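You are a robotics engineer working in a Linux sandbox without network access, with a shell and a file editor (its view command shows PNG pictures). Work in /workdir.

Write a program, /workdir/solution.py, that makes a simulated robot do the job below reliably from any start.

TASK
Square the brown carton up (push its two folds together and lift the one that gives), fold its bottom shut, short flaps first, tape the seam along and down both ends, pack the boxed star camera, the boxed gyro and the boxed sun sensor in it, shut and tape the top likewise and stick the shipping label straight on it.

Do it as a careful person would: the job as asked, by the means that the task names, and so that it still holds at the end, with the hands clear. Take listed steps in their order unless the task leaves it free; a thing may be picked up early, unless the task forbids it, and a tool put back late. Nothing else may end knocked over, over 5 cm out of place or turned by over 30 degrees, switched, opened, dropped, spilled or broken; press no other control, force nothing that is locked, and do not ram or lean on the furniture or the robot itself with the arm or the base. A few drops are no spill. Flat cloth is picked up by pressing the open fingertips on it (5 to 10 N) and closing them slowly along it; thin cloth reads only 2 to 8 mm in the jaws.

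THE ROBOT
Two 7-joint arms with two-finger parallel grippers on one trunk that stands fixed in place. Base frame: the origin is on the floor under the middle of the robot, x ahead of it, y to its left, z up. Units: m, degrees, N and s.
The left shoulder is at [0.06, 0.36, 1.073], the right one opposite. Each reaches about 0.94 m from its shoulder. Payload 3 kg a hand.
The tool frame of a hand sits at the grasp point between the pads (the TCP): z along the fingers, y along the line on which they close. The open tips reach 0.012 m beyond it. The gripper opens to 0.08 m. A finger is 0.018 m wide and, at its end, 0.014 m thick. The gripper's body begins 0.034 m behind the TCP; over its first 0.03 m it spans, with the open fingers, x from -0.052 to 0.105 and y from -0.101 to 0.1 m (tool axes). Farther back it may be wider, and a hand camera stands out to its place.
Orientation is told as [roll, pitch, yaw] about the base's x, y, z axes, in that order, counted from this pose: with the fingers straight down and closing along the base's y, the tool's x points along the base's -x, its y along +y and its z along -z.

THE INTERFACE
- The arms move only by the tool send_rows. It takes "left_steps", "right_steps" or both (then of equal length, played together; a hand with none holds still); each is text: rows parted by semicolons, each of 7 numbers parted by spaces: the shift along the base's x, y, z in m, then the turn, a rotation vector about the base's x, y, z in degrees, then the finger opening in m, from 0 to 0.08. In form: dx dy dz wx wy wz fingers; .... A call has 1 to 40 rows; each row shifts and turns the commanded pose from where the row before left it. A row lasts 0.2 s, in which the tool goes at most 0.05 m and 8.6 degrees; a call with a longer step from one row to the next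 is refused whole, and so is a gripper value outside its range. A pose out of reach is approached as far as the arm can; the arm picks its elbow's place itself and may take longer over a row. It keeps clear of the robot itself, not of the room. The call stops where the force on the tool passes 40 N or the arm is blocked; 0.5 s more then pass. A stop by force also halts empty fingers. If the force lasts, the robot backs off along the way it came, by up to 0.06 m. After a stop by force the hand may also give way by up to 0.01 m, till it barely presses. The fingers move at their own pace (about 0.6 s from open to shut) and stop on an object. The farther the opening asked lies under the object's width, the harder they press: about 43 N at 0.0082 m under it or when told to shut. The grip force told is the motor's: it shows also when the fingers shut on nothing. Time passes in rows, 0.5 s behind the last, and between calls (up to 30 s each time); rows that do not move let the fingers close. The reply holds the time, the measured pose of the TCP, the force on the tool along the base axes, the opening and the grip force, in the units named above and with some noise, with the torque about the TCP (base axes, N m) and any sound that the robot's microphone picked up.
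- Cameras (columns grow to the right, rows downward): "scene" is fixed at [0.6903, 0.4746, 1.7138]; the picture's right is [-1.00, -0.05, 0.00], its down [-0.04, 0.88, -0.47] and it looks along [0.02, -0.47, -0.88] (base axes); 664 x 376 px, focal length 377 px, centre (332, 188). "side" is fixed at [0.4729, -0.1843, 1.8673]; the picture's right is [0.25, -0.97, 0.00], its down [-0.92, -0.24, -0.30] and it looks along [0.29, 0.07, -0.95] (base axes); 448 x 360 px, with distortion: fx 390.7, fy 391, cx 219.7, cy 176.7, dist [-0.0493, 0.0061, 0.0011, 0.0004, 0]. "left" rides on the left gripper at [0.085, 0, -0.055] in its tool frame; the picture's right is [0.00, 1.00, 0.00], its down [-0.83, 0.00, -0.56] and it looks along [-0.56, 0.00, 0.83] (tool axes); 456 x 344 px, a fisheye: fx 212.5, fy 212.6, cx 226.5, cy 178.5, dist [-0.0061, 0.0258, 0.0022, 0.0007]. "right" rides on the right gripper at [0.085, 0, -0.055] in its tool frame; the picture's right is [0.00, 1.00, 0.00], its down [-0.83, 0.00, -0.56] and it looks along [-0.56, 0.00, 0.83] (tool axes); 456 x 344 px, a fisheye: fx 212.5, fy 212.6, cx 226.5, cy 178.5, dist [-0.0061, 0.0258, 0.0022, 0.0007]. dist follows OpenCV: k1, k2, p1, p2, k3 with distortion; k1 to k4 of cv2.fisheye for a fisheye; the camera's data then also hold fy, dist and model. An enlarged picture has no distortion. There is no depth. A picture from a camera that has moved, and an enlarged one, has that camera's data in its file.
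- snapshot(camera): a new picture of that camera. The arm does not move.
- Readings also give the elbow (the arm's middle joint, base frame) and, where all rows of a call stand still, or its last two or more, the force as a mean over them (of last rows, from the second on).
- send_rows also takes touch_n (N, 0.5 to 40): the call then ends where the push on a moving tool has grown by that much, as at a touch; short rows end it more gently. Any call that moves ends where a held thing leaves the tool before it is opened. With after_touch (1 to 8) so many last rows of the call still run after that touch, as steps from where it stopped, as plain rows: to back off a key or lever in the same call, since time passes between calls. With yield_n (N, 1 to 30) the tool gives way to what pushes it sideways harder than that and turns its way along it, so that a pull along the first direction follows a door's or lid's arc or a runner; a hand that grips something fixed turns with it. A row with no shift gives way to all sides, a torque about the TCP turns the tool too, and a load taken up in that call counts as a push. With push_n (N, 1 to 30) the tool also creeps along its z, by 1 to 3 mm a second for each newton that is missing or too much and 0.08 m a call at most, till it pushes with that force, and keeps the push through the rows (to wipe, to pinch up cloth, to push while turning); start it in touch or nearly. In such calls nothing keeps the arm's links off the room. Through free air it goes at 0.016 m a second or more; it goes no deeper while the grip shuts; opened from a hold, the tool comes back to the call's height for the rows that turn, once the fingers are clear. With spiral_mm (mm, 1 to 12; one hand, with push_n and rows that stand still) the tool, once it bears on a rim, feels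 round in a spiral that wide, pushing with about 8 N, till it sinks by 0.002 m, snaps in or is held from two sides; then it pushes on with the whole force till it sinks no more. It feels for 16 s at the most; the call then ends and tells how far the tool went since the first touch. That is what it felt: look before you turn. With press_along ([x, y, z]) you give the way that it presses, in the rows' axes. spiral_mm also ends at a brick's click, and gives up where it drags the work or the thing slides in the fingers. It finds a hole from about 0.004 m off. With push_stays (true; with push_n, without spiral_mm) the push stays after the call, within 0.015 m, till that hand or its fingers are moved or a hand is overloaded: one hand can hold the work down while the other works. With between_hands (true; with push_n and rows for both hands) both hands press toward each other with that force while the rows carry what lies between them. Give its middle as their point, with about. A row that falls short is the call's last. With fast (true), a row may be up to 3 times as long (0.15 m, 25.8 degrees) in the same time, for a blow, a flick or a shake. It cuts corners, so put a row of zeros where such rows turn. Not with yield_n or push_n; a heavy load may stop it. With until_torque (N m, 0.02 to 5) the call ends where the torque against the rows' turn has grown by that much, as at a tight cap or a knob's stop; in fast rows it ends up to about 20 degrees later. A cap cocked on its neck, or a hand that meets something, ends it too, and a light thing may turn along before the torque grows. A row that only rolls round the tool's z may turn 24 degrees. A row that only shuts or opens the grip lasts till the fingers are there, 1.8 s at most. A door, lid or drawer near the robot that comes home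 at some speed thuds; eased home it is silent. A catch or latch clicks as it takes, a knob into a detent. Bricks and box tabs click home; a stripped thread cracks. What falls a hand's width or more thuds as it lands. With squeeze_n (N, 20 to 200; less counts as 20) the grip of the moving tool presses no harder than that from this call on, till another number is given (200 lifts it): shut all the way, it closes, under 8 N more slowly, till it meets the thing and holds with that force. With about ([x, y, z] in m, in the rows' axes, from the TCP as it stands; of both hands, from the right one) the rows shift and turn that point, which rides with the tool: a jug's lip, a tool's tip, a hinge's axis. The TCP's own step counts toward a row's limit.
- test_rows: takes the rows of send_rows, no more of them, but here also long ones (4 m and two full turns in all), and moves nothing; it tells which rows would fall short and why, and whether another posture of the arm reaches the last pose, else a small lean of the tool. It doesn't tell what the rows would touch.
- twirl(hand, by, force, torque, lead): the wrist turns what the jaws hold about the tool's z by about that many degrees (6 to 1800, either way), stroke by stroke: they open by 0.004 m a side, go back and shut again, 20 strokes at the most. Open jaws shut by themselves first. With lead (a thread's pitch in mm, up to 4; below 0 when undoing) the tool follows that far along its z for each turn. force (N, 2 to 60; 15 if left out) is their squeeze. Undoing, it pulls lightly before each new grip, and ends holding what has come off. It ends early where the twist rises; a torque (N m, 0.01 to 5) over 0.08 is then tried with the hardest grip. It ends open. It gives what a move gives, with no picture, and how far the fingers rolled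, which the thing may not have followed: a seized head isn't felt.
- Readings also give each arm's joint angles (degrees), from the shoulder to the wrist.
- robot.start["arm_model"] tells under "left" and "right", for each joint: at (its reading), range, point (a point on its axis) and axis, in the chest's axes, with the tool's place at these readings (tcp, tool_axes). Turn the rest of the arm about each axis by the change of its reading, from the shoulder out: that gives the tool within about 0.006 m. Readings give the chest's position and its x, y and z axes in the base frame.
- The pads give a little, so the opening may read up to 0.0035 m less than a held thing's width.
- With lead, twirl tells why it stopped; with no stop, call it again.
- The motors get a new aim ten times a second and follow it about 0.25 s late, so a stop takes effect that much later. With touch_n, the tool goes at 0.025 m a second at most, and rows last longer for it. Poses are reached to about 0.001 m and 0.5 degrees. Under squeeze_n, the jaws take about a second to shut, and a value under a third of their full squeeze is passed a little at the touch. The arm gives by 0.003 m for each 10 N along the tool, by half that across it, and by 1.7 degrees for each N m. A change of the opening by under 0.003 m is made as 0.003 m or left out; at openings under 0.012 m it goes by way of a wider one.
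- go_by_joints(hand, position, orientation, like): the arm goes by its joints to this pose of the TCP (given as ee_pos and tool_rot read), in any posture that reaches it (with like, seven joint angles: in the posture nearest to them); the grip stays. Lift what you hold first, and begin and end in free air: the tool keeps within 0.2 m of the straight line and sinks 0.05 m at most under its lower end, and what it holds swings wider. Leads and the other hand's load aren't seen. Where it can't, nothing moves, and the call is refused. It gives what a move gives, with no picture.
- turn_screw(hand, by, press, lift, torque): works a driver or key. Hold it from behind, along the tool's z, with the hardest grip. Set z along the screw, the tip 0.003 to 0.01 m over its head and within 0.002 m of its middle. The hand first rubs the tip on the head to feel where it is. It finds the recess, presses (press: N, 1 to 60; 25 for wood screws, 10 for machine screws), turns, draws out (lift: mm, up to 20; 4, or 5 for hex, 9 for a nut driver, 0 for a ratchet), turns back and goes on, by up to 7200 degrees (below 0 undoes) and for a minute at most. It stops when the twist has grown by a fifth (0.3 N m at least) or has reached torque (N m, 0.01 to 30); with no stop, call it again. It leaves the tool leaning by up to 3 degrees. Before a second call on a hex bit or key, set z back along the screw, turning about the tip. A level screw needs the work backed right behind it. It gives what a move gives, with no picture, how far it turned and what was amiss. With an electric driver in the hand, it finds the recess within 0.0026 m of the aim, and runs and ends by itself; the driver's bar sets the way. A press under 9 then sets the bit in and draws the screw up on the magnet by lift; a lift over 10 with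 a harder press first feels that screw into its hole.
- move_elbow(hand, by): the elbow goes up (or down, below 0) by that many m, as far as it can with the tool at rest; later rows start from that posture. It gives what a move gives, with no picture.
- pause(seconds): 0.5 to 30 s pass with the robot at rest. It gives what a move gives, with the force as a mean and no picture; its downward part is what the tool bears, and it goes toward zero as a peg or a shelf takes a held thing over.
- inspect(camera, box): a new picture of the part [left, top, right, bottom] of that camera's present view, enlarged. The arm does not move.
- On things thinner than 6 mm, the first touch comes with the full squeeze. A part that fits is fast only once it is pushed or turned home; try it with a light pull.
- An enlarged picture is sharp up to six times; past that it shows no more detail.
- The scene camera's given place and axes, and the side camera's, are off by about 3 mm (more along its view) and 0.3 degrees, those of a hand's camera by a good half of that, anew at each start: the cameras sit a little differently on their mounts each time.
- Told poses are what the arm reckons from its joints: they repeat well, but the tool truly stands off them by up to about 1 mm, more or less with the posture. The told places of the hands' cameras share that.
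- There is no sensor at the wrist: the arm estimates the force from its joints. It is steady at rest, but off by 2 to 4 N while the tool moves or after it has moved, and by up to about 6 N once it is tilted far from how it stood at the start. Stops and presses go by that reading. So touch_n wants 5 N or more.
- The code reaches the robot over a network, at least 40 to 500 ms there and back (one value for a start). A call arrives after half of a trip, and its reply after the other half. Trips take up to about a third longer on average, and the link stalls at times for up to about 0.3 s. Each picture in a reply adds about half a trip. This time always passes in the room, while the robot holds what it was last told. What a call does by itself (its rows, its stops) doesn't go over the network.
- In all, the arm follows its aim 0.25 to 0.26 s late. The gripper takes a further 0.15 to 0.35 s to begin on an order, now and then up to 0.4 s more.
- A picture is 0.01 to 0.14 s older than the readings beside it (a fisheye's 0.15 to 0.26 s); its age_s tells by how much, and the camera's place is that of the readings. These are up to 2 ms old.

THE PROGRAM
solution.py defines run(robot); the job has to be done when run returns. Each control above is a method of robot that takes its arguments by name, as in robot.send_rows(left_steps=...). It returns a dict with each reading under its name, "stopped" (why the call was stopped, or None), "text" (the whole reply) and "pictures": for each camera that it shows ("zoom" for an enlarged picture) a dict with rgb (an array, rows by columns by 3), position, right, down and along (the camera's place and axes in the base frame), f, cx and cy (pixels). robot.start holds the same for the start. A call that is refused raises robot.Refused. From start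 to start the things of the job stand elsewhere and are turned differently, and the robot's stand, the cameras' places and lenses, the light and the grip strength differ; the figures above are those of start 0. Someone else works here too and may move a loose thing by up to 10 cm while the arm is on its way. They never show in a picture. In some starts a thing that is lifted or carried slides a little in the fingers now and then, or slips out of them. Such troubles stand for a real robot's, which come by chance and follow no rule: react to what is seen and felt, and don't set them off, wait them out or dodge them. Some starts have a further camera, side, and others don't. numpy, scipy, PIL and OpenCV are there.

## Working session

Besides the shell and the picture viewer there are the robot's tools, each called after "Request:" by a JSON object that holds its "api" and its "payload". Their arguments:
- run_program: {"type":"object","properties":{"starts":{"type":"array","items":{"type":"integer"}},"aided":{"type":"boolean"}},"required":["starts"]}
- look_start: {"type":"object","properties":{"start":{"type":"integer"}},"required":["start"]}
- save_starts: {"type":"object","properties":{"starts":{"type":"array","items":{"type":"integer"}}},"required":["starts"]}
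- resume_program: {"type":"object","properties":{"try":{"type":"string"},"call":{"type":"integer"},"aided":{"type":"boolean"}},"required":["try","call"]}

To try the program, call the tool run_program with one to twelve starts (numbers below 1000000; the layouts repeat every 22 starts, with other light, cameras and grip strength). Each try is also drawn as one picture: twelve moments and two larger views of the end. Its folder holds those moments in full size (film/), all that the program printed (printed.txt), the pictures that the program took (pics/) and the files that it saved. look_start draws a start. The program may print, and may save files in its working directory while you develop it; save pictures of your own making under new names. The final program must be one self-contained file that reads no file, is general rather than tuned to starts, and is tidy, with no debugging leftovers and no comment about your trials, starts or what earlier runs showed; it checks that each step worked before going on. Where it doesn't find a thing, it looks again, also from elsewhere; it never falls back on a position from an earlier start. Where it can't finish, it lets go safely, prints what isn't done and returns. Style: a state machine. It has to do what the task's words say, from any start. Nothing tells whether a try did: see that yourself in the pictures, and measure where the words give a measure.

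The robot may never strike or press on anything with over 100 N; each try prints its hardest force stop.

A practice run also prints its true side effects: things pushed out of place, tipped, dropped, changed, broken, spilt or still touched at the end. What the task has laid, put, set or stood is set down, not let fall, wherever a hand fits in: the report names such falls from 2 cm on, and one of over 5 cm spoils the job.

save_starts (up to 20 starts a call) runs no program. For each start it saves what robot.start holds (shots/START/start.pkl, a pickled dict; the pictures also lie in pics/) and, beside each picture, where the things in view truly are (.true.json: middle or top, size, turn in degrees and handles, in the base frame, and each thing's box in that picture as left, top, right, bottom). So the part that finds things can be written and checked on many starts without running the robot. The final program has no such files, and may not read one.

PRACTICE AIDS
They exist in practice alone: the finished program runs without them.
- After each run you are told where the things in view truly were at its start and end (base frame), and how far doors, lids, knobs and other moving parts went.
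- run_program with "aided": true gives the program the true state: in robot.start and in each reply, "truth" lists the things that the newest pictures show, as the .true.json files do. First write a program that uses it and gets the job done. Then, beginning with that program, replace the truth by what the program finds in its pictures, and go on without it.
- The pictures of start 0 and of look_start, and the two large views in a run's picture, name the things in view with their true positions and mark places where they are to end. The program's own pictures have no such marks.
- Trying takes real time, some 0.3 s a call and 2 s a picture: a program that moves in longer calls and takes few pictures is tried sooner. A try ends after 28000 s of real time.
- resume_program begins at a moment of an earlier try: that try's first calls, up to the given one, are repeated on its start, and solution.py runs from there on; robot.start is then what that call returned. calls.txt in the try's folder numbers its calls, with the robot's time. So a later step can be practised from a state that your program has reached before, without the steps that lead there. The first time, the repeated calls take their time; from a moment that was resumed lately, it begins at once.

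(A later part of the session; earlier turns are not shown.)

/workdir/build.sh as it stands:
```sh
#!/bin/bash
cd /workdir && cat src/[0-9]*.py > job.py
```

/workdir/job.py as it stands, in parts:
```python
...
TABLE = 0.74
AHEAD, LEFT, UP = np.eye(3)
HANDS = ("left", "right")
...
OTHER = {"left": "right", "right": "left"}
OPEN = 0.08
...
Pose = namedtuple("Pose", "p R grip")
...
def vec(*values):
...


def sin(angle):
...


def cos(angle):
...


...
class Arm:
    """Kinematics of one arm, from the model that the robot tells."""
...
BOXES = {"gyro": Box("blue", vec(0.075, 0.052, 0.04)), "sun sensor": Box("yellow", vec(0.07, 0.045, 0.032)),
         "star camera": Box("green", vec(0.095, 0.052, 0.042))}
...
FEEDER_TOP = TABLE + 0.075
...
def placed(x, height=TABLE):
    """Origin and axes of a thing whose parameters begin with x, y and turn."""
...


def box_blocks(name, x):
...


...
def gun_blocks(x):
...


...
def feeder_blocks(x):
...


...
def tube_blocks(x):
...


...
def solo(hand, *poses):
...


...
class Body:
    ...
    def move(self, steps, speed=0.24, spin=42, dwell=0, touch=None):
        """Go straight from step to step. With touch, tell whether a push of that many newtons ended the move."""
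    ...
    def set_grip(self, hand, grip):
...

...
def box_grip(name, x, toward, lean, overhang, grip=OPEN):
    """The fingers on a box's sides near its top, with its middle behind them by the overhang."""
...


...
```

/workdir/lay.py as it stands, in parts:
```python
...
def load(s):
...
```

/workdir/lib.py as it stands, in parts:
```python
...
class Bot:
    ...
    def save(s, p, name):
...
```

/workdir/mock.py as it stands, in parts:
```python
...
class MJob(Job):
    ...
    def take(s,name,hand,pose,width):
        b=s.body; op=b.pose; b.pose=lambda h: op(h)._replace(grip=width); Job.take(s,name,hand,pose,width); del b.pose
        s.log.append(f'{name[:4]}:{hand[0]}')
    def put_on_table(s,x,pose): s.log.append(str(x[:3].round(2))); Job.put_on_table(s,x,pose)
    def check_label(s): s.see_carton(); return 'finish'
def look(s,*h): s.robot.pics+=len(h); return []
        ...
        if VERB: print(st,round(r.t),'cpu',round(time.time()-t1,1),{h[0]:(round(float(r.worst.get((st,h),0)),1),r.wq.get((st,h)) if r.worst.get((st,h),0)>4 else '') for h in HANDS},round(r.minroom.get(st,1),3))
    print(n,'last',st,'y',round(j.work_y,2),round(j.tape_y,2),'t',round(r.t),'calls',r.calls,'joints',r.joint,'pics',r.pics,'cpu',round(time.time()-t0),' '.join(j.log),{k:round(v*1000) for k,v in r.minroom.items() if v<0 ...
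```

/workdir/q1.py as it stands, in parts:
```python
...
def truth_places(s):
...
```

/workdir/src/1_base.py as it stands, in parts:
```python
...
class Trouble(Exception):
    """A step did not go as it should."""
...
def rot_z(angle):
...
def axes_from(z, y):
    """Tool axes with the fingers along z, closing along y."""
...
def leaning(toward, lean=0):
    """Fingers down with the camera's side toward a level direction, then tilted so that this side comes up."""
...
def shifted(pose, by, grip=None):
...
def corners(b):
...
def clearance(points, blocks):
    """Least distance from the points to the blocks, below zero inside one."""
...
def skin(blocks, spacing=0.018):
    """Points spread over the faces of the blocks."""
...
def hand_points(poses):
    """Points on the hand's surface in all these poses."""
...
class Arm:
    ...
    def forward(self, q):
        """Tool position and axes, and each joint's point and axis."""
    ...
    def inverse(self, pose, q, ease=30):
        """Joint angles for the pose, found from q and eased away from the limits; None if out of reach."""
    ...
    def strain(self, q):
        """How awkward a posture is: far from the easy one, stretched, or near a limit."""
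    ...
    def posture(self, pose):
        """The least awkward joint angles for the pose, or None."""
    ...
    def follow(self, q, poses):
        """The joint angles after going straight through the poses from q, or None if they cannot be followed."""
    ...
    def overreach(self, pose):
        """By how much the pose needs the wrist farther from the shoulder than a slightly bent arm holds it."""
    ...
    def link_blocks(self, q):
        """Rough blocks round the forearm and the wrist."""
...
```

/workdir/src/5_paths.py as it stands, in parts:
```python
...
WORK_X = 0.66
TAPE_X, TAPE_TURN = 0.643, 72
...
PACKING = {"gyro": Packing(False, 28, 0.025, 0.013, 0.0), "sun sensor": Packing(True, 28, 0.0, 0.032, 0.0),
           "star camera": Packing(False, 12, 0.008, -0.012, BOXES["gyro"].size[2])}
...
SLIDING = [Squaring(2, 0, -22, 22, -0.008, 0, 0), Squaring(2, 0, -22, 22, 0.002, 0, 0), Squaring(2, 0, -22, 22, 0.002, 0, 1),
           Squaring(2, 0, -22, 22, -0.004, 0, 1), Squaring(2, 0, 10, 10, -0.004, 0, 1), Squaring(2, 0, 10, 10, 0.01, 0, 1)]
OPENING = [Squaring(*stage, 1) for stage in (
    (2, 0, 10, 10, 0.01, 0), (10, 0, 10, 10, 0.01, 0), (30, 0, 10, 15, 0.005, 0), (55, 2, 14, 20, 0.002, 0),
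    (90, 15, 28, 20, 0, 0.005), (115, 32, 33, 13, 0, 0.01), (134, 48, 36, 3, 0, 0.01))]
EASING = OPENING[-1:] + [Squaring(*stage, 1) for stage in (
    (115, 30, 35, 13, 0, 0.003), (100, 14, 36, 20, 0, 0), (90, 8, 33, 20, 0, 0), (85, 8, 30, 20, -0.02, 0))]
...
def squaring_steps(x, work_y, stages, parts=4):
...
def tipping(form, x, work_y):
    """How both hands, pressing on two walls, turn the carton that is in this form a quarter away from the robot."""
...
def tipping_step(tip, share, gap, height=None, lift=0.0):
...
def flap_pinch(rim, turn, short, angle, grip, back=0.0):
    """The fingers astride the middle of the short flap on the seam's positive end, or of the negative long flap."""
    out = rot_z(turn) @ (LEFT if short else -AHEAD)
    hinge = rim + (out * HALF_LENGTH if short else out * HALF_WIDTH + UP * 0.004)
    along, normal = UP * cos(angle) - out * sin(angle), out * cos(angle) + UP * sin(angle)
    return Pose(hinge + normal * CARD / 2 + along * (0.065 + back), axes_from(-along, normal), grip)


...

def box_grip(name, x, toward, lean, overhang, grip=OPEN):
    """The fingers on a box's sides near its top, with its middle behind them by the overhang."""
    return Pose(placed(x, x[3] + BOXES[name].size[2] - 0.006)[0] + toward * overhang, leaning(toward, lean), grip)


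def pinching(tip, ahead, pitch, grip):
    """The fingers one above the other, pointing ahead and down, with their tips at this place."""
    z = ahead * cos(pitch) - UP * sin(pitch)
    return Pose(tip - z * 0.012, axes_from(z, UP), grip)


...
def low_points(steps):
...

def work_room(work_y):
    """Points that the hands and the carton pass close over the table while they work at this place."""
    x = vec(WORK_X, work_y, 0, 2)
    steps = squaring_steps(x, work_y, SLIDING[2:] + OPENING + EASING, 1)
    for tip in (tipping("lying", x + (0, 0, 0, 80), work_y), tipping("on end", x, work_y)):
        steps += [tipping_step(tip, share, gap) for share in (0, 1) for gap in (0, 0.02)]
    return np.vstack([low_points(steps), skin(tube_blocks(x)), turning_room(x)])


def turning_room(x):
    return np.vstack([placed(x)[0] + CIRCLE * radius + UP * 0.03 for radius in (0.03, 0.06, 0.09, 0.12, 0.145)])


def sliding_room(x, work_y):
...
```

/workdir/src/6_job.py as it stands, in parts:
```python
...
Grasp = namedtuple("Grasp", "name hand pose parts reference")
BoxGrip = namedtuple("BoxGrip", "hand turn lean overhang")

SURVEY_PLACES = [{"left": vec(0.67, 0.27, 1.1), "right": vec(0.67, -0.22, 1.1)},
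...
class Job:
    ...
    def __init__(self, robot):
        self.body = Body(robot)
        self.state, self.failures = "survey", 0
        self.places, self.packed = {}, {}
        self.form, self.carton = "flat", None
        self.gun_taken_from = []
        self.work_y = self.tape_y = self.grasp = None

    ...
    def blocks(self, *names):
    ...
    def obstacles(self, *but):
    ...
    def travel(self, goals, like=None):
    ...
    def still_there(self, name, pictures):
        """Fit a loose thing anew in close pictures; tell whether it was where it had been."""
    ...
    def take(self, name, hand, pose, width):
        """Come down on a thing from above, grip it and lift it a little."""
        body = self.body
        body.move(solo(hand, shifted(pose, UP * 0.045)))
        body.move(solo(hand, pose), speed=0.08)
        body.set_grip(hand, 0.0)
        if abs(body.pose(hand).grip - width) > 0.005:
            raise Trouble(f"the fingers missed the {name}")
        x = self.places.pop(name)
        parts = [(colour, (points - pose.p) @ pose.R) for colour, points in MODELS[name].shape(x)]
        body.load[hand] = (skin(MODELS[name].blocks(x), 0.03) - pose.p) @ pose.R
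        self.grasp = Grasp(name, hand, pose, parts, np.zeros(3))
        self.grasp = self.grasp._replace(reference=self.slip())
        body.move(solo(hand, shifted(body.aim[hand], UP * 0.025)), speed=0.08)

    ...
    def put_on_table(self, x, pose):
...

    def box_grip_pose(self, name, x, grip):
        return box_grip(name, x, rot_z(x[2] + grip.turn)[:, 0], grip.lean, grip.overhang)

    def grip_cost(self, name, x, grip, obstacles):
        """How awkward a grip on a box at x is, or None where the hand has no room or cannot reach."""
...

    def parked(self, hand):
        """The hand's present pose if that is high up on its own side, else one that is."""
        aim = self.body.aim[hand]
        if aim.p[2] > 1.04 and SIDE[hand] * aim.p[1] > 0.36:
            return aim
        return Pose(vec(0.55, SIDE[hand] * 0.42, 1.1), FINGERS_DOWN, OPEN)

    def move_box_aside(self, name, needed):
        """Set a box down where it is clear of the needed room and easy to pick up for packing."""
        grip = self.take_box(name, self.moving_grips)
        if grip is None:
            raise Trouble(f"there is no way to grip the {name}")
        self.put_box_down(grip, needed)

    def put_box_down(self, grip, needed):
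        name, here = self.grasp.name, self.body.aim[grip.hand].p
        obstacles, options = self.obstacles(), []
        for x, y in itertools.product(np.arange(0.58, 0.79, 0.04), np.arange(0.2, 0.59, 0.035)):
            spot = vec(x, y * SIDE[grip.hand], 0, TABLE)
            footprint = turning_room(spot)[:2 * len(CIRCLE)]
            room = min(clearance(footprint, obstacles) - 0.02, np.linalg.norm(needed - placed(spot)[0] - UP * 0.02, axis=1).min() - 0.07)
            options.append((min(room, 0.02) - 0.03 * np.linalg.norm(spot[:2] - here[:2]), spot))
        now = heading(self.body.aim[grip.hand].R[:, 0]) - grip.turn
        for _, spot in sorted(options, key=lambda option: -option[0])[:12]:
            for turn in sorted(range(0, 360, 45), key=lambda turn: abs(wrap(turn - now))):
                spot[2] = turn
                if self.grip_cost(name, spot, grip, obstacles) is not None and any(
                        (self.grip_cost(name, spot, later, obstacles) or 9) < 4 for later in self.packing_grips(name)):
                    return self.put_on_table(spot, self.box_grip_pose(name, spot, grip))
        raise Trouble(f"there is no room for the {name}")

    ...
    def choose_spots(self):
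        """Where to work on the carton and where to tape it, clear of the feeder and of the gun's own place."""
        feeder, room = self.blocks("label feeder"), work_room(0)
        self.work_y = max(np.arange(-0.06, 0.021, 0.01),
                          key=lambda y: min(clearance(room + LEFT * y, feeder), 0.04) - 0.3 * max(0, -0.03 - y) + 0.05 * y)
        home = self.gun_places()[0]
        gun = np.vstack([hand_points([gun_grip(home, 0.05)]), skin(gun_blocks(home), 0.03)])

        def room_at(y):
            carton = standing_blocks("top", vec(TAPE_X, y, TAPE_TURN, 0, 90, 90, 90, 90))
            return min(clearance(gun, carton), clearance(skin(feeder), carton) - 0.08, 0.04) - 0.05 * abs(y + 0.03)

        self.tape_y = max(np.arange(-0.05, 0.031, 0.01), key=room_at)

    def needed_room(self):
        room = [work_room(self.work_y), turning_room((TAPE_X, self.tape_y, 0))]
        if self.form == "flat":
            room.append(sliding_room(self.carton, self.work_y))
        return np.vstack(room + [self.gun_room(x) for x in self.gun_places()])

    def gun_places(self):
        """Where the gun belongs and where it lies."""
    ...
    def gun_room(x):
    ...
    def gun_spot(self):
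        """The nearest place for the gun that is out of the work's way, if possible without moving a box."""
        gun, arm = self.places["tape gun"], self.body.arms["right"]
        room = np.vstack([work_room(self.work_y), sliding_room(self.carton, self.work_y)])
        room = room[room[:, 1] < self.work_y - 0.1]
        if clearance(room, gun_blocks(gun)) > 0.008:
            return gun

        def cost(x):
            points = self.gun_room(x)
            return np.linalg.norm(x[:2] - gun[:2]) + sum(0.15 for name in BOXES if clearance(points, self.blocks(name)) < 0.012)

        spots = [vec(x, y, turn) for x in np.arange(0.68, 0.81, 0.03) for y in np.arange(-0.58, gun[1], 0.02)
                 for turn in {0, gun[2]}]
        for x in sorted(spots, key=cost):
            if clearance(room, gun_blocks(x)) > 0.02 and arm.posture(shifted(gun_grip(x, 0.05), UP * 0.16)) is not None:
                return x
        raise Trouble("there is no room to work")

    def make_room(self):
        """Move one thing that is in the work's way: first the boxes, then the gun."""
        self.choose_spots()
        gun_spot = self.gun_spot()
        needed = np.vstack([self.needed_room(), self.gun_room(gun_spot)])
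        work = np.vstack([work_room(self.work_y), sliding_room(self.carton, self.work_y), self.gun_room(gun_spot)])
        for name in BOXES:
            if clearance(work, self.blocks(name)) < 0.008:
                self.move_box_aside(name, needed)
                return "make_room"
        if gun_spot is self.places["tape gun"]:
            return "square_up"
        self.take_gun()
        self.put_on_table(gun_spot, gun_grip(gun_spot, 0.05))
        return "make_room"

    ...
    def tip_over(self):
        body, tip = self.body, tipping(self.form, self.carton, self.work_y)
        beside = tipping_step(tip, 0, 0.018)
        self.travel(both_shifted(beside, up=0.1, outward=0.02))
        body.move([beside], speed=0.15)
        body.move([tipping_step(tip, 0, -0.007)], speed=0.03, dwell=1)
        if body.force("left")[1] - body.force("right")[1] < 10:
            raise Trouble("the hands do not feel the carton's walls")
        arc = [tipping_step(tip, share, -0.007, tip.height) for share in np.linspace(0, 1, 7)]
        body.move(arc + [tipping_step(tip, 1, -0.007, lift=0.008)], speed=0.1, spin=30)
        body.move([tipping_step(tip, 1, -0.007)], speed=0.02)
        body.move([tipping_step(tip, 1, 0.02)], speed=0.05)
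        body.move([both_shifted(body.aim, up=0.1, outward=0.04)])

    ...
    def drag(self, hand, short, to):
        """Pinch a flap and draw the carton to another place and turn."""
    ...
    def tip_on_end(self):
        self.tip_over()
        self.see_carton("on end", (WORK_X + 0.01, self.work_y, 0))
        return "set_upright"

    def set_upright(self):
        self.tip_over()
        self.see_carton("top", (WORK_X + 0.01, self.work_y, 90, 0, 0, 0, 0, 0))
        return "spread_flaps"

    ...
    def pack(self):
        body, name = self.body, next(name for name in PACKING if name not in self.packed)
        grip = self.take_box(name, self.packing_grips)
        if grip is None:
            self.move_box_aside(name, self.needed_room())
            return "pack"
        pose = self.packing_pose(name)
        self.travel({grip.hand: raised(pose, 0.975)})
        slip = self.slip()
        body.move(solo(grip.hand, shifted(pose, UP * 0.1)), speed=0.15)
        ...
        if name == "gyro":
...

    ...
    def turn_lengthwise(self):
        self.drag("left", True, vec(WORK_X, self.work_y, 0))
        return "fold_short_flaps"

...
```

```bash
cd /workdir && cat > t16.py <<'E'
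from pt import *
from q1 import truth_places
from PIL import ImageDraw
W=Image.new('RGB',(4*400,6*190),'white'); d=ImageDraw.Draw(W)
for s in range(22):
    P=truth_places(s); ox,oy=(s%4)*400,(s//4)*190
    def px(p): return (ox+200-p[1]*280, oy+180-(p[0]-0.48)*280)
    def poly(b,c):
        C=corners(b)[:,:2]; h=cv2.convexHull(C.astype(np.float32))[:,0]; d.polygon([px(q) for q in h],outline=c,fill=c)
    d.rectangle([ox,oy,ox+399,oy+189],outline='black'); d.text((ox+4,oy+4),str(s),fill='black')
    d.line([px((0.524,0.7)),px((0.524,-0.7))],fill='gray')
    poly(tube_blocks(P['lying'])[0],'tan')
    for b in gun_blocks(P['gun']): poly(b,'red')
    for b in feeder_blocks(P['feeder']): poly(b,'gray')
    for n,c in zip(BOXES,('blue','gold','green')): poly(box_blocks(n,P[n])[0],c)
    for sy in (0.36,-0.36):
        d.line([px((0.06+0.76*cos(a),sy+0.76*sin(a))) for a in range(-50,51,5) if 0.06+0.76*cos(a)>0.5 and abs(sy+0.76*sin(a))<0.7],fill='cyan')
W.save('v/a.png')
E
python3 t16.py
```

```text
(no output)
```

View /workdir/v/a.png

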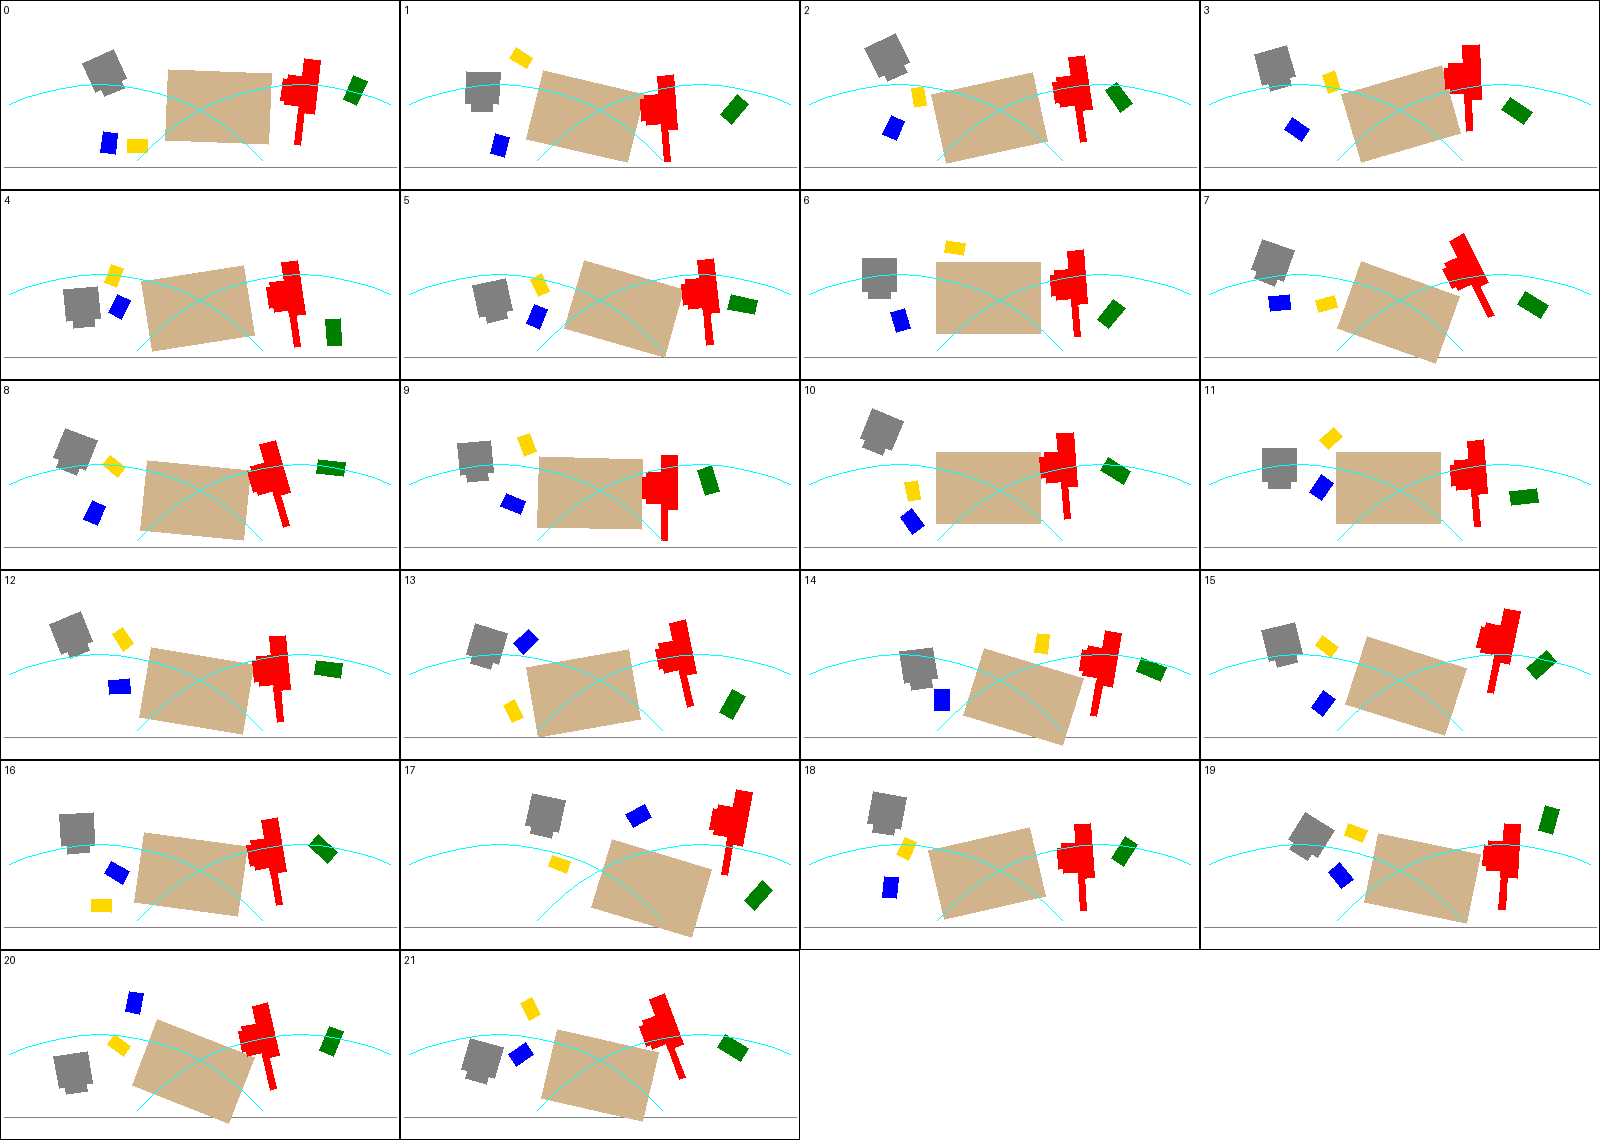

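```bash
cd /workdir && cat > t17.py <<'E'
from pt import *
from q1 import truth_places
start=pickle.load(open('shots/0/start.pkl','rb')); arms={h:Arm(start,h) for h in HANDS}
def rot_x(a): return Rotation.from_euler('x',a,degrees=True).as_matrix()
def options(name,x,B,rolls=(0,),turns=None):
    size=BOXES[name].size; out=[]
    for turn in turns or ((0,90,180,270) if name=='sun sensor' else (0,180)):
        w,l=(size[0],size[1]) if turn%180 else (size[1],size[0]); toward=rot_z(x[2]+turn)[:,0]
        for lean in range(-60,61,10):
          for roll in rolls:
            for off in (-(l/2-0.012),0,l/2-0.012):
                p=box_grip(name,x,toward,lean,off,min(OPEN,w+0.02))
                if roll: p=Pose(p.p-UP*w/2*abs(sin(roll)),Rotation.from_rotvec(toward*roll,degrees=True).as_matrix()@p.R,p.grip)
                hs=[h for h in HANDS if arms[h].overreach(p)<0.012]
                if not hs: continue
                pts=hand_points([p,shifted(p,UP*0.03)]); room=min(clearance(pts,B),pts[:,2].min()-TABLE+0.004)
                for h in hs:
                    if room>0.002: out.append((round(room*1000),round(arms[h].overreach(p)*1000),h[0],turn,lean,roll,round(off*1000)))
    return out
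for s in range(22):
    P=truth_places(s)
    for name in BOXES:
        B=feeder_blocks(P['feeder'])+gun_blocks(P['gun'])+[box_blocks(n,P[n])[0] for n in BOXES if n!=name]+tube_blocks(P['lying'])
        o=options(name,P[name],B); good=[k for k in o if k[0]>=8 and k[1]<=0 and abs(k[4])<=40]
        if len(good)<3:
            print(s,name,P[name][:3].round(3),len(good),sorted(o,key=lambda k:-min(k[0],10)+max(k[1],0))[:3])
            if not good:
                print('     roll',sorted(options(name,P[name],B,(-25,-15,15,25)),key=lambda k:-min(k[0],10)+max(k[1],0))[:3])
                if name=='gyro': print('     long',sorted(options(name,P[name],B,turns=(90,270)),key=lambda k:-min(k[0],10)+max(k[1],0))[:3])
E
python3 t17.py
```

```text
1 sun sensor [ 0.915  0.281 58.   ] 1 [(8, -6, 'l', 270, 30, 0, -10), (15, 3, 'l', 270, 30, 0, 0), (7, 0, 'l', 270, 40, 0, 10)]
4 gyro [  0.706   0.288 153.   ] 0 []
     roll [(7, -124, 'l', 0, 0, -15, -26), (7, -148, 'l', 0, 0, -15, 0), (7, -148, 'l', 180, 0, 15, 0)]
     long [(14, -149, 'l', 90, -20, 0, -14), (23, -153, 'l', 90, -20, 0, 0), (23, -156, 'l', 90, -20, 0, 14)]
5 gyro [  0.67    0.225 157.   ] 1 [(10, -25, 'l', 0, 30, 0, -26), (7, -25, 'l', 180, -30, 0, 26), (6, -64, 'l', 0, 20, 0, -26)]
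6 sun sensor [ 0.916  0.161 80.   ] 1 [(14, -6, 'l', 270, 40, 0, -10), (14, 4, 'l', 270, 40, 0, 0), (15, 5, 'l', 270, 30, 0, -10)]
7 gyro [  0.719   0.429 -85.   ] 0 [(5, -88, 'l', 180, 50, 0, -26), (5, -75, 'l', 180, 60, 0, -26)]
     roll [(7, -164, 'l', 0, 0, 15, -26), (7, -165, 'l', 0, 0, 15, 0), (7, -165, 'l', 0, 0, 15, 26)]
     long [(23, -167, 'l', 90, 10, 0, -14), (20, -154, 'l', 90, 10, 0, 0), (20, -140, 'l', 90, 10, 0, 14)]
11 gyro [  0.738   0.281 -35.   ] 2 [(8, -49, 'l', 0, -10, 0, 26), (8, -49, 'l', 180, 10, 0, -26), (7, -15, 'l', 0, -20, 0, 26)]
11 sun sensor [  0.914   0.247 -46.   ] 1 [(8, -3, 'l', 0, 30, 0, -23), (14, 2, 'l', 0, 40, 0, 0), (7, -14, 'l', 0, 40, 0, -23)]
13 gyro [  0.867   0.264 -47.   ] 1 [(10, 0, 'l', 0, 20, 0, 26), (4, 0, 'l', 180, -20, 0, -26)]
17 gyro [  0.923  -0.138 120.   ] 0 []
     roll []
     long [(23, -2, 'r', 270, 50, 0, -14), (15, -2, 'r', 270, 60, 0, -14), (22, 2, 'r', 270, 40, 0, -14)]
19 sun sensor [ 0.863  0.158 69.   ] 0 []
     roll []
19 star camera [  0.909  -0.531 -16.   ] 2 [(8, 0, 'r', 0, 30, 0, 0), (8, 0, 'r', 180, -30, 0, 0), (4, -15, 'r', 0, 20, 0, -36)]
20 gyro [  0.934   0.234 169.   ] 2 [(23, -7, 'l', 180, 30, 0, -26), (22, -19, 'l', 180, 40, 0, -26), (22, -21, 'l', 180, 50, 0, -26)]
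```

```bash
cd /workdir && python3 - <<'E'
p='src/5_paths.py'; s=open(p).read()
old=s[s.index('def box_grip('):s.index('def pinching(')]
new='''def box_grip(name, x, toward, lean, overhang, grip):
    """The fingers on a box's sides near its top, with its middle behind them by the overhang."""
    return Pose(placed(x, x[3] + BOXES[name].size[2] - 0.006)[0] + toward * overhang, leaning(toward, lean), grip)


def way_down(pose, width):
    """Poses that bring the open fingers round a thing. Where it barely fits, one finger goes first and nudges it."""
    if pose.grip - width > 0.008:
        return [shifted(pose, UP * 0.045), pose]
    across = pose.R[:, 1]
    shallow = shifted(pose, UP * 0.01)
    pivot = shallow.p - across * pose.grip / 2 - UP * 0.018
    roll = Rotation.from_rotvec(np.cross(across, UP) * 11, degrees=True).as_matrix()
    rolled = Pose(pivot + roll @ (shallow.p - pivot), roll @ pose.R, pose.grip)
    return [shifted(rolled, UP * 0.035 - across * 0.005), shifted(rolled, across * -0.005), shifted(rolled, across * 0.005),
            shifted(shallow, across * 0.005), shifted(pose, across * 0.0025)]


'''
s=s.replace(old,new)
s=s.replace('''    out = rot_z(turn) @ (LEFT if short else -AHEAD)
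''','''    out = rot_z(turn) @ (LEFT if short else -AHEAD)
''').replace("axes_from(-along, normal), grip)","axes_from(-along, -normal if short else normal), grip)")
old=s[s.index('def work_room('):s.index('def turning_room(')]
new='''def tipping_room(form, x):
    tip = tipping(form, x, x[1])
    return np.vstack([low_points([tipping_step(tip, share, gap) for share in (0, 1) for gap in (0, 0.02)]), turning_room(x)])


def squaring_room(work_y):
    """Points that the hands and the carton pass close over the table while it is squared up at this place."""
    x = vec(WORK_X, work_y, 0, 2)
    return np.vstack([low_points(squaring_steps(x, work_y, SLIDING[2:] + OPENING + EASING, 1)), skin(tube_blocks(x)),
                      tipping_room("lying", x + (0, 0, 0, 80))])


def packing_room(pack_y):
    return tipping_room("on end", vec(WORK_X, pack_y, 0))


'''
s=s.replace(old,new)
open(p,'w').write(s)

p='src/6_job.py'; s=open(p).read()
s=s.replace('''        body.move(solo(hand, shifted(pose, UP * 0.045)))
        body.move(solo(hand, pose), speed=0.08)
        body.set_grip(hand, 0.0)
''','''        way = way_down(pose, width)
        body.move(solo(hand, way[0]))
        body.move(solo(hand, *way[1:]), speed=0.06, spin=20)
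        body.set_grip(hand, 0.0)
''')
old=s[s.index('    def box_grip_pose('):s.index('    def parked(')]
new='''    def grip_room(self, name, x, grip, obstacles):
        """How much room the hand has for this grip on a box at x; none where it is out of reach."""
        pose = grip.pose(name, x)
        if self.body.arms[grip.hand].overreach(pose) > 0.006:
            return 0
        points = hand_points(way_down(pose, grip.width(name)))
        return min(clearance(points, obstacles), points[:, 2].min() - TABLE + 0.004)

    def grip_strain(self, name, x, grip, obstacles):
        """How awkward the arm's posture is for this grip, and infinite where it has none."""
        pose, arm = grip.pose(name, x), self.body.arms[grip.hand]
        q = arm.posture(pose)
        if q is None or arm.follow(q, [shifted(pose, UP * 0.09)]) is None:
            return np.inf
        return arm.strain(q) if clearance(skin(arm.link_blocks(q), 0.04), obstacles) > -0.02 else np.inf

    def best_grip(self, name, x, grips, obstacles):
        """The grip with the most room and the easiest posture, with what it costs; None if none will do."""
        costs = {grip: grip.unease(name) + 400 * max(0, 0.015 - room) for grip in grips
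                 if (room := self.grip_room(name, x, grip, obstacles)) > 0.005}
        best, least = None, np.inf
        for grip in sorted(costs, key=costs.get)[:30]:
            if costs[grip] < least and (cost := costs[grip] + self.grip_strain(name, x, grip, obstacles)) < least:
                best, least = grip, cost
        return best, least

    def take_box(self, name, grips):
        """Pick a box up by the best of these grips, and return that grip; None if none will do."""
        for _ in range(3):
            grip, _ = self.best_grip(name, self.places[name], grips, self.obstacles(name))
            if grip is None:
                return None
            self.travel({OTHER[grip.hand]: self.parked(OTHER[grip.hand])})
            self.travel({grip.hand: shifted(grip.pose(name, self.places[name]), UP * 0.09)})
            if self.still_there(name, self.body.look(grip.hand)):
                self.take(name, grip.hand, grip.pose(name, self.places[name]), grip.width(name))
                return grip
        raise Trouble(f"the {name} keeps moving")

'''
s=s.replace(old,new)
s=s.replace("grip = self.take_box(name, self.moving_grips)","grip = self.take_box(name, moving_grips(name))")
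s=s.replace("grip = self.take_box(name, self.packing_grips)","grip = self.take_box(name, packing_grips(name))")
old=s[s.index('                if self.grip_cost(name, spot, grip, obstacles)'):s.index('        raise Trouble(f"there is no room for the {name}")')]
new='''                if all(self.best_grip(name, spot, grips, obstacles)[1] < limit
                       for grips, limit in (([grip], grip.unease(name) + 6), (packing_grips(name), 6))):
                    return self.put_on_table(spot, grip.pose(name, spot))
'''
s=s.replace(old,new)
s=s.replace('BoxGrip = namedtuple("BoxGrip", "hand turn lean overhang")\n','')
s=s.replace("self.work_y = self.tape_y = self.grasp = None","self.work_y = self.tape_y = self.pack_y = self.grasp = None")
old=s[s.index('        feeder, room = self.blocks("label feeder"), work_room(0)'):s.index('        home = self.gun_places()[0]')]
new='''        feeder = self.blocks("label feeder")
        self.work_y, self.pack_y = (
            max(np.arange(-0.06, 0.021, 0.01), key=lambda y: min(clearance(room + LEFT * y, feeder), 0.03) + 0.05 * y)
            for room in (squaring_room(0), packing_room(0)))
'''
s=s.replace(old,new)
s=s.replace("room = [work_room(self.work_y), turning_room((TAPE_X, self.tape_y, 0))]\n        if self.form == \"flat\":\n            room.append(sliding_room(self.carton, self.work_y))\n        return np.vstack(room + [self.gun_room(x) for x in self.gun_places()])",
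 "return np.vstack([self.work_room()] + [self.gun_room(x) for x in self.gun_places()])")
s=s.replace("    def needed_room(self):\n",'''    def work_room(self):
        room = [packing_room(self.pack_y), turning_room((TAPE_X, self.tape_y, 0))]
        if self.form == "flat":
            room += [squaring_room(self.work_y), sliding_room(self.carton, self.work_y)]
        return np.vstack(room)

    def needed_room(self):
''')
s=s.replace("room = np.vstack([work_room(self.work_y), sliding_room(self.carton, self.work_y)])\n        room = room[room[:, 1] < self.work_y - 0.1]","room = self.work_room()\n        room = room[room[:, 1] < self.work_y - 0.1]")
s=s.replace("work = np.vstack([work_room(self.work_y), sliding_room(self.carton, self.work_y), self.gun_room(gun_spot)])","work = np.vstack([self.work_room(), self.gun_room(gun_spot)])")
s=s.replace("body, tip = self.body, tipping(self.form, self.carton, self.work_y)",'body, tip = self.body, tipping(self.form, self.carton, self.work_y if self.form == "lying" else self.pack_y)')
s=s.replace('(WORK_X + 0.01, self.work_y, 0))','(WORK_X + 0.01, self.pack_y, 0))').replace('(WORK_X + 0.01, self.work_y, 90,','(WORK_X + 0.01, self.pack_y, 90,').replace('self.drag("left", True, vec(WORK_X, self.work_y, 0))','self.drag("left", True, vec(WORK_X, self.pack_y, 0))')
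open(p,'w').write(s)

p='src/5_paths.py'; s=open(p).read()
s=s.replace('''def way_down(pose, width):''','''class BoxGrip(namedtuple("BoxGrip", "hand turn lean overhang")):
    """A way to hold a box: the hand's turn against the box's length, its lean, and its place along the box."""

    def width(self, name):
        return BOXES[name].size[0 if self.turn % 180 else 1]

    def pose(self, name, x):
        return box_grip(name, x, rot_z(x[2] + self.turn)[:, 0], self.lean, self.overhang, min(self.width(name) + 0.022, OPEN))

    def unease(self, name):
        return abs(self.lean) / 30 + abs(self.overhang) * 40 + 3 * (self.width(name) > 0.072)


def packing_grips(name):
    way = PACKING[name]
    return [BoxGrip(hand, turn + 90 * way.long_grip, way.lean, way.overhang) for hand in HANDS for turn in (0, 180)]


def moving_grips(name):
    length, width, _ = BOXES[name].size
    spans = {0: length, 180: length, **({90: width, 270: width} if length < OPEN else {})}
    return [BoxGrip(hand, turn, lean, side * (span / 2 - 0.012)) for hand in HANDS for turn, span in spans.items()
            for lean in range(-50, 51, 10) for side in (-1, 0, 1)]


def way_down(pose, width):''')
open(p,'w').write(s)
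E
cat > mall.sh <<'E'
./build.sh; (python3 mock.py 0 1 2 3 4 5 6 7 8 9 10 > m1.txt 2>&1 &  python3 mock.py 11 12 13 14 15 16 17 18 19 20 21 > m2.txt 2>&1; wait); cat m1.txt m2.txt | cut -c1-330
E
sed -i "s/round(j.work_y,2),round(j.tape_y,2)/round(j.work_y,2),round(j.tape_y,2),round(j.pack_y,2)/; s/s.log.append(f'{name\[:4\]}:{hand\[0\]}')/s.log.append(f'{name[:4]}:{hand[0]}{round(np.degrees(np.arcsin(pose.R[2,0])))}'+('L' if width>0.072 else ''))/; s/str(x\[:3\].round(2))/'(%.2f %.2f %d)'%tuple(x[:3])/; s/'calls',r.calls,'joints',r.joint,'pics',r.pics,//" mock.py; bash mall.sh
```

```text
0 last finish y 0.02 -0.03 0.01 t 643 cpu 8 gyro:l0 (0.58 0.38 0) sun :l0 (0.70 0.48 270) tape:r0 (0.77 -0.38 0) tape:r0 (0.77 -0.38 0) gyro:l28 sun :l28 star:r12 tape:r0 (0.76 -0.35 -7) {'take_label': 2}
pack: there is no way to grip the sun sensor
1 last pack y 0.02 0.01 0.02 t 307 cpu 4 tape:r0 (0.71 -0.36 0) tape:r0 (0.71 -0.36 0) gyro:l28 {}
2 last finish y 0.02 -0.03 0.02 t 620 cpu 7 star:r-10 (0.66 -0.45 45) tape:r0 (0.80 -0.32 0) tape:r0 (0.80 -0.32 0) gyro:l28 sun :l28 star:r12 tape:r0 (0.76 -0.26 8) {'tape': -7, 'take_label': 2}
3 last finish y 0.02 0.01 0.02 t 633 cpu 7 star:r0 (0.66 -0.45 225) tape:r0 (0.80 -0.32 0) tape:r0 (0.80 -0.32 0) gyro:l28 sun :l28 star:r12 tape:r0 (0.81 -0.23 2) {'take_label': 2}
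take_label: a pose is out of reach
4 last take_label y 0.02 -0.03 0.02 t 559 cpu 7 gyro:l10L (0.58 0.55 180) tape:r0 (0.71 -0.36 0) tape:r0 (0.71 -0.36 0) gyro:l28 sun :l28 star:r12 tape:r0 (0.71 -0.31 8) {}
5 last finish y 0.01 -0.03 0.02 t 645 cpu 8 gyro:l0L (0.58 0.48 180) sun :l10 (0.58 0.34 135) tape:r0 (0.80 -0.38 0) tape:r0 (0.80 -0.38 0) gyro:l28 sun :l28 star:r12 tape:r0 (0.72 -0.36 6) {'make_room': 7, 'tape': 7, 'take_label': 2}
pack: there is no way to grip the sun sensor
6 last pack y 0.02 -0.01 0.02 t 314 cpu 4 tape:r0 (0.80 -0.46 0) tape:r0 (0.80 -0.46 0) gyro:l28 {}
7 last finish y 0.02 -0.02 0.02 t 632 cpu 7 tape:r0 (0.80 -0.32 0) tape:r0 (0.80 -0.32 0) gyro:l-10L (0.70 0.45 225) gyro:l28 sun :l28 star:r12 tape:r0 (0.80 -0.24 27) {'take_label': 2}
8 last finish y 0.02 -0.02 0.02 t 632 cpu 7 tape:r0 (0.80 -0.32 0) tape:r0 (0.80 -0.32 0) gyro:l28 sun :l0 (0.70 0.38 45) sun :l28 star:r12 tape:r0 (0.74 -0.25 16) {'pack': 8, 'take_label': 2}
take_label: a pose is out of reach
9 last take_label y 0.02 0.02 0.02 t 606 cpu 8 gyro:l0 (0.66 0.41 45) tape:r0 (0.80 -0.48 0) tape:r0 (0.80 -0.48 0) gyro:l28 sun :l-10 (0.66 0.38 180) sun :l28 star:r0 (0.58 -0.41 0) star:r12 tape:r0 (0.70 -0.21 0) {'make_room': 8}
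   !! short take_label left [0.8559 0.4589 0.8216] [ -30.   81.   18.   47. -109.  -31.  -23.]
10 last finish y 0.02 0.02 0.02 t 627 cpu 8 star:r0 (0.78 -0.55 45) tape:r0 (0.80 -0.32 0) tape:r0 (0.80 -0.32 0) gyro:l28 sun :l28 star:r12 tape:r0 (0.78 -0.21 5) {'square_up': 8, 'take_label': 2}
   !! short take_label left [0.6949 0.43   0.8362] [ -90.   99.   73.  123. -163.   39.  -23.]
   !! short take_label left [0.7024 0.43   0.8217] [ -90.   99.   73.  123. -163.   39.  -23.]
   !! short take_label left [0.7092 0.43   0.8217] [ -90.   99.   73.  123. -163.   39.  -23.]
   !! short take_label left [0.7161 0.43   0.8217] [ -90.   99.   73.  123. -163.   39.  -23.]
   !! short take_label left [0.7229 0.43   0.8217] [ -90.   99.   73.  123. -163.   39.  -23.]
   !! short take_label left [0.7297 0.43   0.8217] [ -90.   99.   73.  123. -163.   39.  -23.]
11 last finish y 0.02 -0.01 0.02 t 653 cpu 8 gyro:l0L (0.62 0.41 315) tape:r0 (0.80 -0.32 0) tape:r0 (0.80 -0.32 0) gyro:l28 sun :l40 (0.66 0.38 315) sun :l28 star:r12 tape:r0 (0.75 -0.25 5) {'pack': 7, 'take_label': 2}
12 last finish y 0.02 -0.02 0.02 t 636 cpu 7 gyro:l0 (0.74 0.38 225) tape:r0 (0.80 -0.32 0) tape:r0 (0.80 -0.32 0) gyro:l28 sun :l28 star:r12 tape:r0 (0.73 -0.26 5) {'make_room': 0, 'take_label': 2}
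13 last finish y 0.02 -0.03 0.02 t 642 cpu 8 sun :l0 (0.58 0.38 225) tape:r0 (0.80 -0.32 0) tape:r0 (0.80 -0.32 0) gyro:l20L (0.70 0.45 315) gyro:l28 sun :l28 star:r12 tape:r0 (0.78 -0.27 12) {'take_label': 2}
   !! short pack left [ 0.67   -0.0343  0.781 ] [ 40.  79.  -1.  34. -26.  92. -45.]
   !! short pack left [ 0.67   -0.0396  0.781 ] [ 40.  79.  -1.  34. -26.  92. -45.]
   !! short pack left [ 0.67  -0.045  0.781] [ 40.  79.  -1.  34. -26.  92. -45.]
pack: there is no way to grip the sun sensor
14 last pack y -0.06 -0.03 -0.06 t 330 cpu 5 gyro:l-10 (0.62 0.31 180) tape:r0 (0.80 -0.40 0) tape:r0 (0.80 -0.40 0) gyro:l28 {}
15 last finish y 0.02 -0.03 0.02 t 635 cpu 7 gyro:l0 (0.58 0.38 135) tape:r0 (0.84 -0.34 -12) gyro:l28 sun :l-10 (0.70 0.41 225) sun :l28 star:r12 tape:r0 (0.84 -0.34 -12) {'take_label': 2}
   !! short take_label left [0.7565 0.4323 0.8217] [ -75.   86.   70.  110. -163.   35.   -4.]
16 last finish y 0.02 0.0 0.02 t 643 cpu 8 gyro:l0 (0.70 0.48 0) star:r0 (0.78 -0.55 225) tape:r0 (0.80 -0.32 0) tape:r0 (0.80 -0.32 0) gyro:l28 sun :l28 star:r12 tape:r0 (0.75 -0.24 10) {'take_label': 2}
pack: there is no way to grip the gyro
17 last pack y 0.02 -0.03 0.02 t 279 cpu 4 sun :l0 (0.78 0.34 270) tape:r0 (0.87 -0.46 -10) {}
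18 last finish y 0.02 -0.03 0.02 t 633 cpu 7 tape:r0 (0.80 -0.32 0) tape:r0 (0.80 -0.32 0) gyro:l28 sun :l28 star:r0 (0.78 -0.55 315) star:r12 tape:r0 (0.74 -0.27 4) {'take_label': 2}
pack: there is no way to grip the sun sensor
19 last pack y 0.01 -0.03 -0.01 t 327 cpu 4 gyro:l0 (0.70 0.38 0) tape:r0 (0.74 -0.40 0) tape:r0 (0.74 -0.40 0) gyro:l28 {}
   !! short pack left [0.58   0.305  0.9163] [ 21.  17.  -1. 137.  83.  -9. 114.]
take_label: a pose is out of reach
20 last take_label y 0.02 0.02 0.02 t 589 cpu 8 tape:r0 (0.80 -0.32 0) tape:r0 (0.80 -0.32 0) gyro:l30 (0.58 0.31 225) gyro:l28 sun :l0 (0.58 0.31 270) sun :l28 star:r12 tape:r0 (0.77 -0.21 12) {}
21 last finish y 0.02 0.0 0.02 t 639 cpu 8 tape:r0 (0.80 -0.32 0) tape:r0 (0.80 -0.32 0) gyro:l10 (0.58 0.31 135) gyro:l28 sun :l-30 (0.58 0.31 225) sun :l28 star:r12 tape:r0 (0.80 -0.23 20) {'take_label': 2}
```

```bash
cd /workdir && cat > t18.py <<'E'
from pt import *
from q1 import truth_places
start=pickle.load(open('shots/0/start.pkl','rb')); arm=Arm(start,'left')
rng=np.random.default_rng(0)
def quality(q):
    p,R,P,ax=arm.forward(q); J=np.vstack([np.cross(ax,p-P).T,0.3*ax.T])
    return np.linalg.svd(J,compute_uv=False)[-1], np.minimum(q-arm.range[:,0],arm.range[:,1]-q).min()
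for s in map(int,sys.argv[1:]):
    x=truth_places(s)['feeder']; label,M=placed(x,FEEDER_TOP); ahead=M[:,0]; crease=label-ahead*0.019
    print(s,x.round(2))
    for sg in (1,-1):
        def at(back,up,pitch=28):
            p=pinching(crease-ahead*back+UP*up,ahead,pitch,0.03); return Pose(p.p,p.R@rot_z(0 if sg>0 else 180),0.03)
        res=[]
        for k in range(40):
            q=arm.inverse(at(0.02,0.001),rng.uniform(arm.range[:,0],arm.range[:,1])*[0.6,0.7,0.6,1,1,1,1],ease=0)
            if q is None: continue
            q2=arm.inverse(at(0.075,0.02),q,ease=0); q3=None if q2 is None else arm.inverse(at(0.12,0.075,38),q2,ease=0)
            if q3 is None: continue
            Q=np.array([quality(v) for v in (q,q2,q3)]).min(0); P=arm.forward(q)[2]
            if P[3,2]<0.92: continue
            res.append((min(Q[0]*300,Q[1]),Q.round(3).tolist(),q.round().astype(int).tolist(),P[3].round(2).tolist()))
        for r in sorted(res,reverse=True)[:2]: print('   ',sg,r[1:])
E
python3 t18.py 0 4 9 10 11 14 16 17 20
```

```text
0 [ 0.84  0.33 24.  ]
    1 ([0.113, 30.269], [-21, 51, 32, 99, -134, 47, 42], [0.35, 0.42, 1.22])
    1 ([0.099, 34.643], [-9, 47, 18, 98, -129, 41, 48], [0.35, 0.38, 1.23])
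    -1 ([0.104, 33.171], [-13, 48, 23, 98, -131, 43, -134], [0.35, 0.39, 1.23])
    -1 ([0.104, 33.172], [-13, 48, 23, 98, -131, 43, -134], [0.35, 0.39, 1.23])
4 [0.69 0.42 5.  ]
9 [0.82 0.44 5.  ]
10 [  0.92   0.43 -22.  ]
    1 ([0.108, 16.192], [132, -83, -122, 84, -7, -7, -157], [0.33, 0.55, 1.07])
    1 ([0.103, 15.852], [-48, 83, 57, 83, -12, -7, -152], [0.32, 0.55, 1.07])
    -1 ([0.106, 35.487], [14, 63, -32, 78, 128, 43, -29], [0.37, 0.33, 1.15])
    -1 ([0.103, 37.238], [11, 62, -28, 77, 126, 41, -31], [0.37, 0.34, 1.16])
11 [0.79 0.43 0.  ]
    1 ([0.113, 0.559], [-128, -66, 122, 112, 163, 41, -205], [0.3, 0.16, 1.16])
    1 ([0.12, 0.01], [100, -99, -107, 110, -164, 34, -19], [0.19, 0.65, 1.0])
    -1 ([0.109, 0.804], [49, 62, -56, 112, 163, 40, -29], [0.31, 0.18, 1.18])
    -1 ([0.112, 0.771], [-130, -63, 123, 112, 163, 41, -27], [0.31, 0.17, 1.17])
14 [0.76 0.29 8.  ]
    1 ([0.073, 10.636], [13, 34, -4, 116, -153, 34, 78], [0.3, 0.31, 1.29])
    1 ([0.099, 9.89], [-35, 45, 44, 120, -154, 47, 47], [0.31, 0.47, 1.25])
    -1 ([0.075, 10.925], [8, 34, 0, 116, -153, 34, -105], [0.3, 0.32, 1.29])
    -1 ([0.091, 10.71], [-27, 41, 36, 119, -153, 44, -126], [0.31, 0.43, 1.27])
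16 [0.85 0.44 3.  ]
    1 ([0.108, 1.361], [-130, -77, 118, 99, 161, 35, -192], [0.32, 0.17, 1.11])
    1 ([0.111, 1.135], [112, -93, -109, 98, -162, 32, -10], [0.25, 0.62, 1.03])
    -1 ([0.108, 1.361], [49, 76, -62, 99, 161, 35, -12], [0.32, 0.17, 1.11])
    -1 ([0.073, 0.214], [38, 62, -48, 97, 162, 29, -33], [0.34, 0.22, 1.17])
17 [  0.91   0.2  -12.  ]
    1 ([0.088, 5.8], [57, 86, -64, 77, 155, 27, -178], [0.3, 0.13, 1.06])
    1 ([0.089, 5.711], [-122, -88, 114, 78, 155, 27, -176], [0.29, 0.13, 1.05])
    -1 ([0.082, 5.755], [53, 79, -56, 76, 154, 23, -8], [0.31, 0.15, 1.09])
    -1 ([0.081, 5.711], [-128, -78, 124, 76, 154, 23, -9], [0.31, 0.15, 1.09])
20 [0.67 0.45 9.  ]
```

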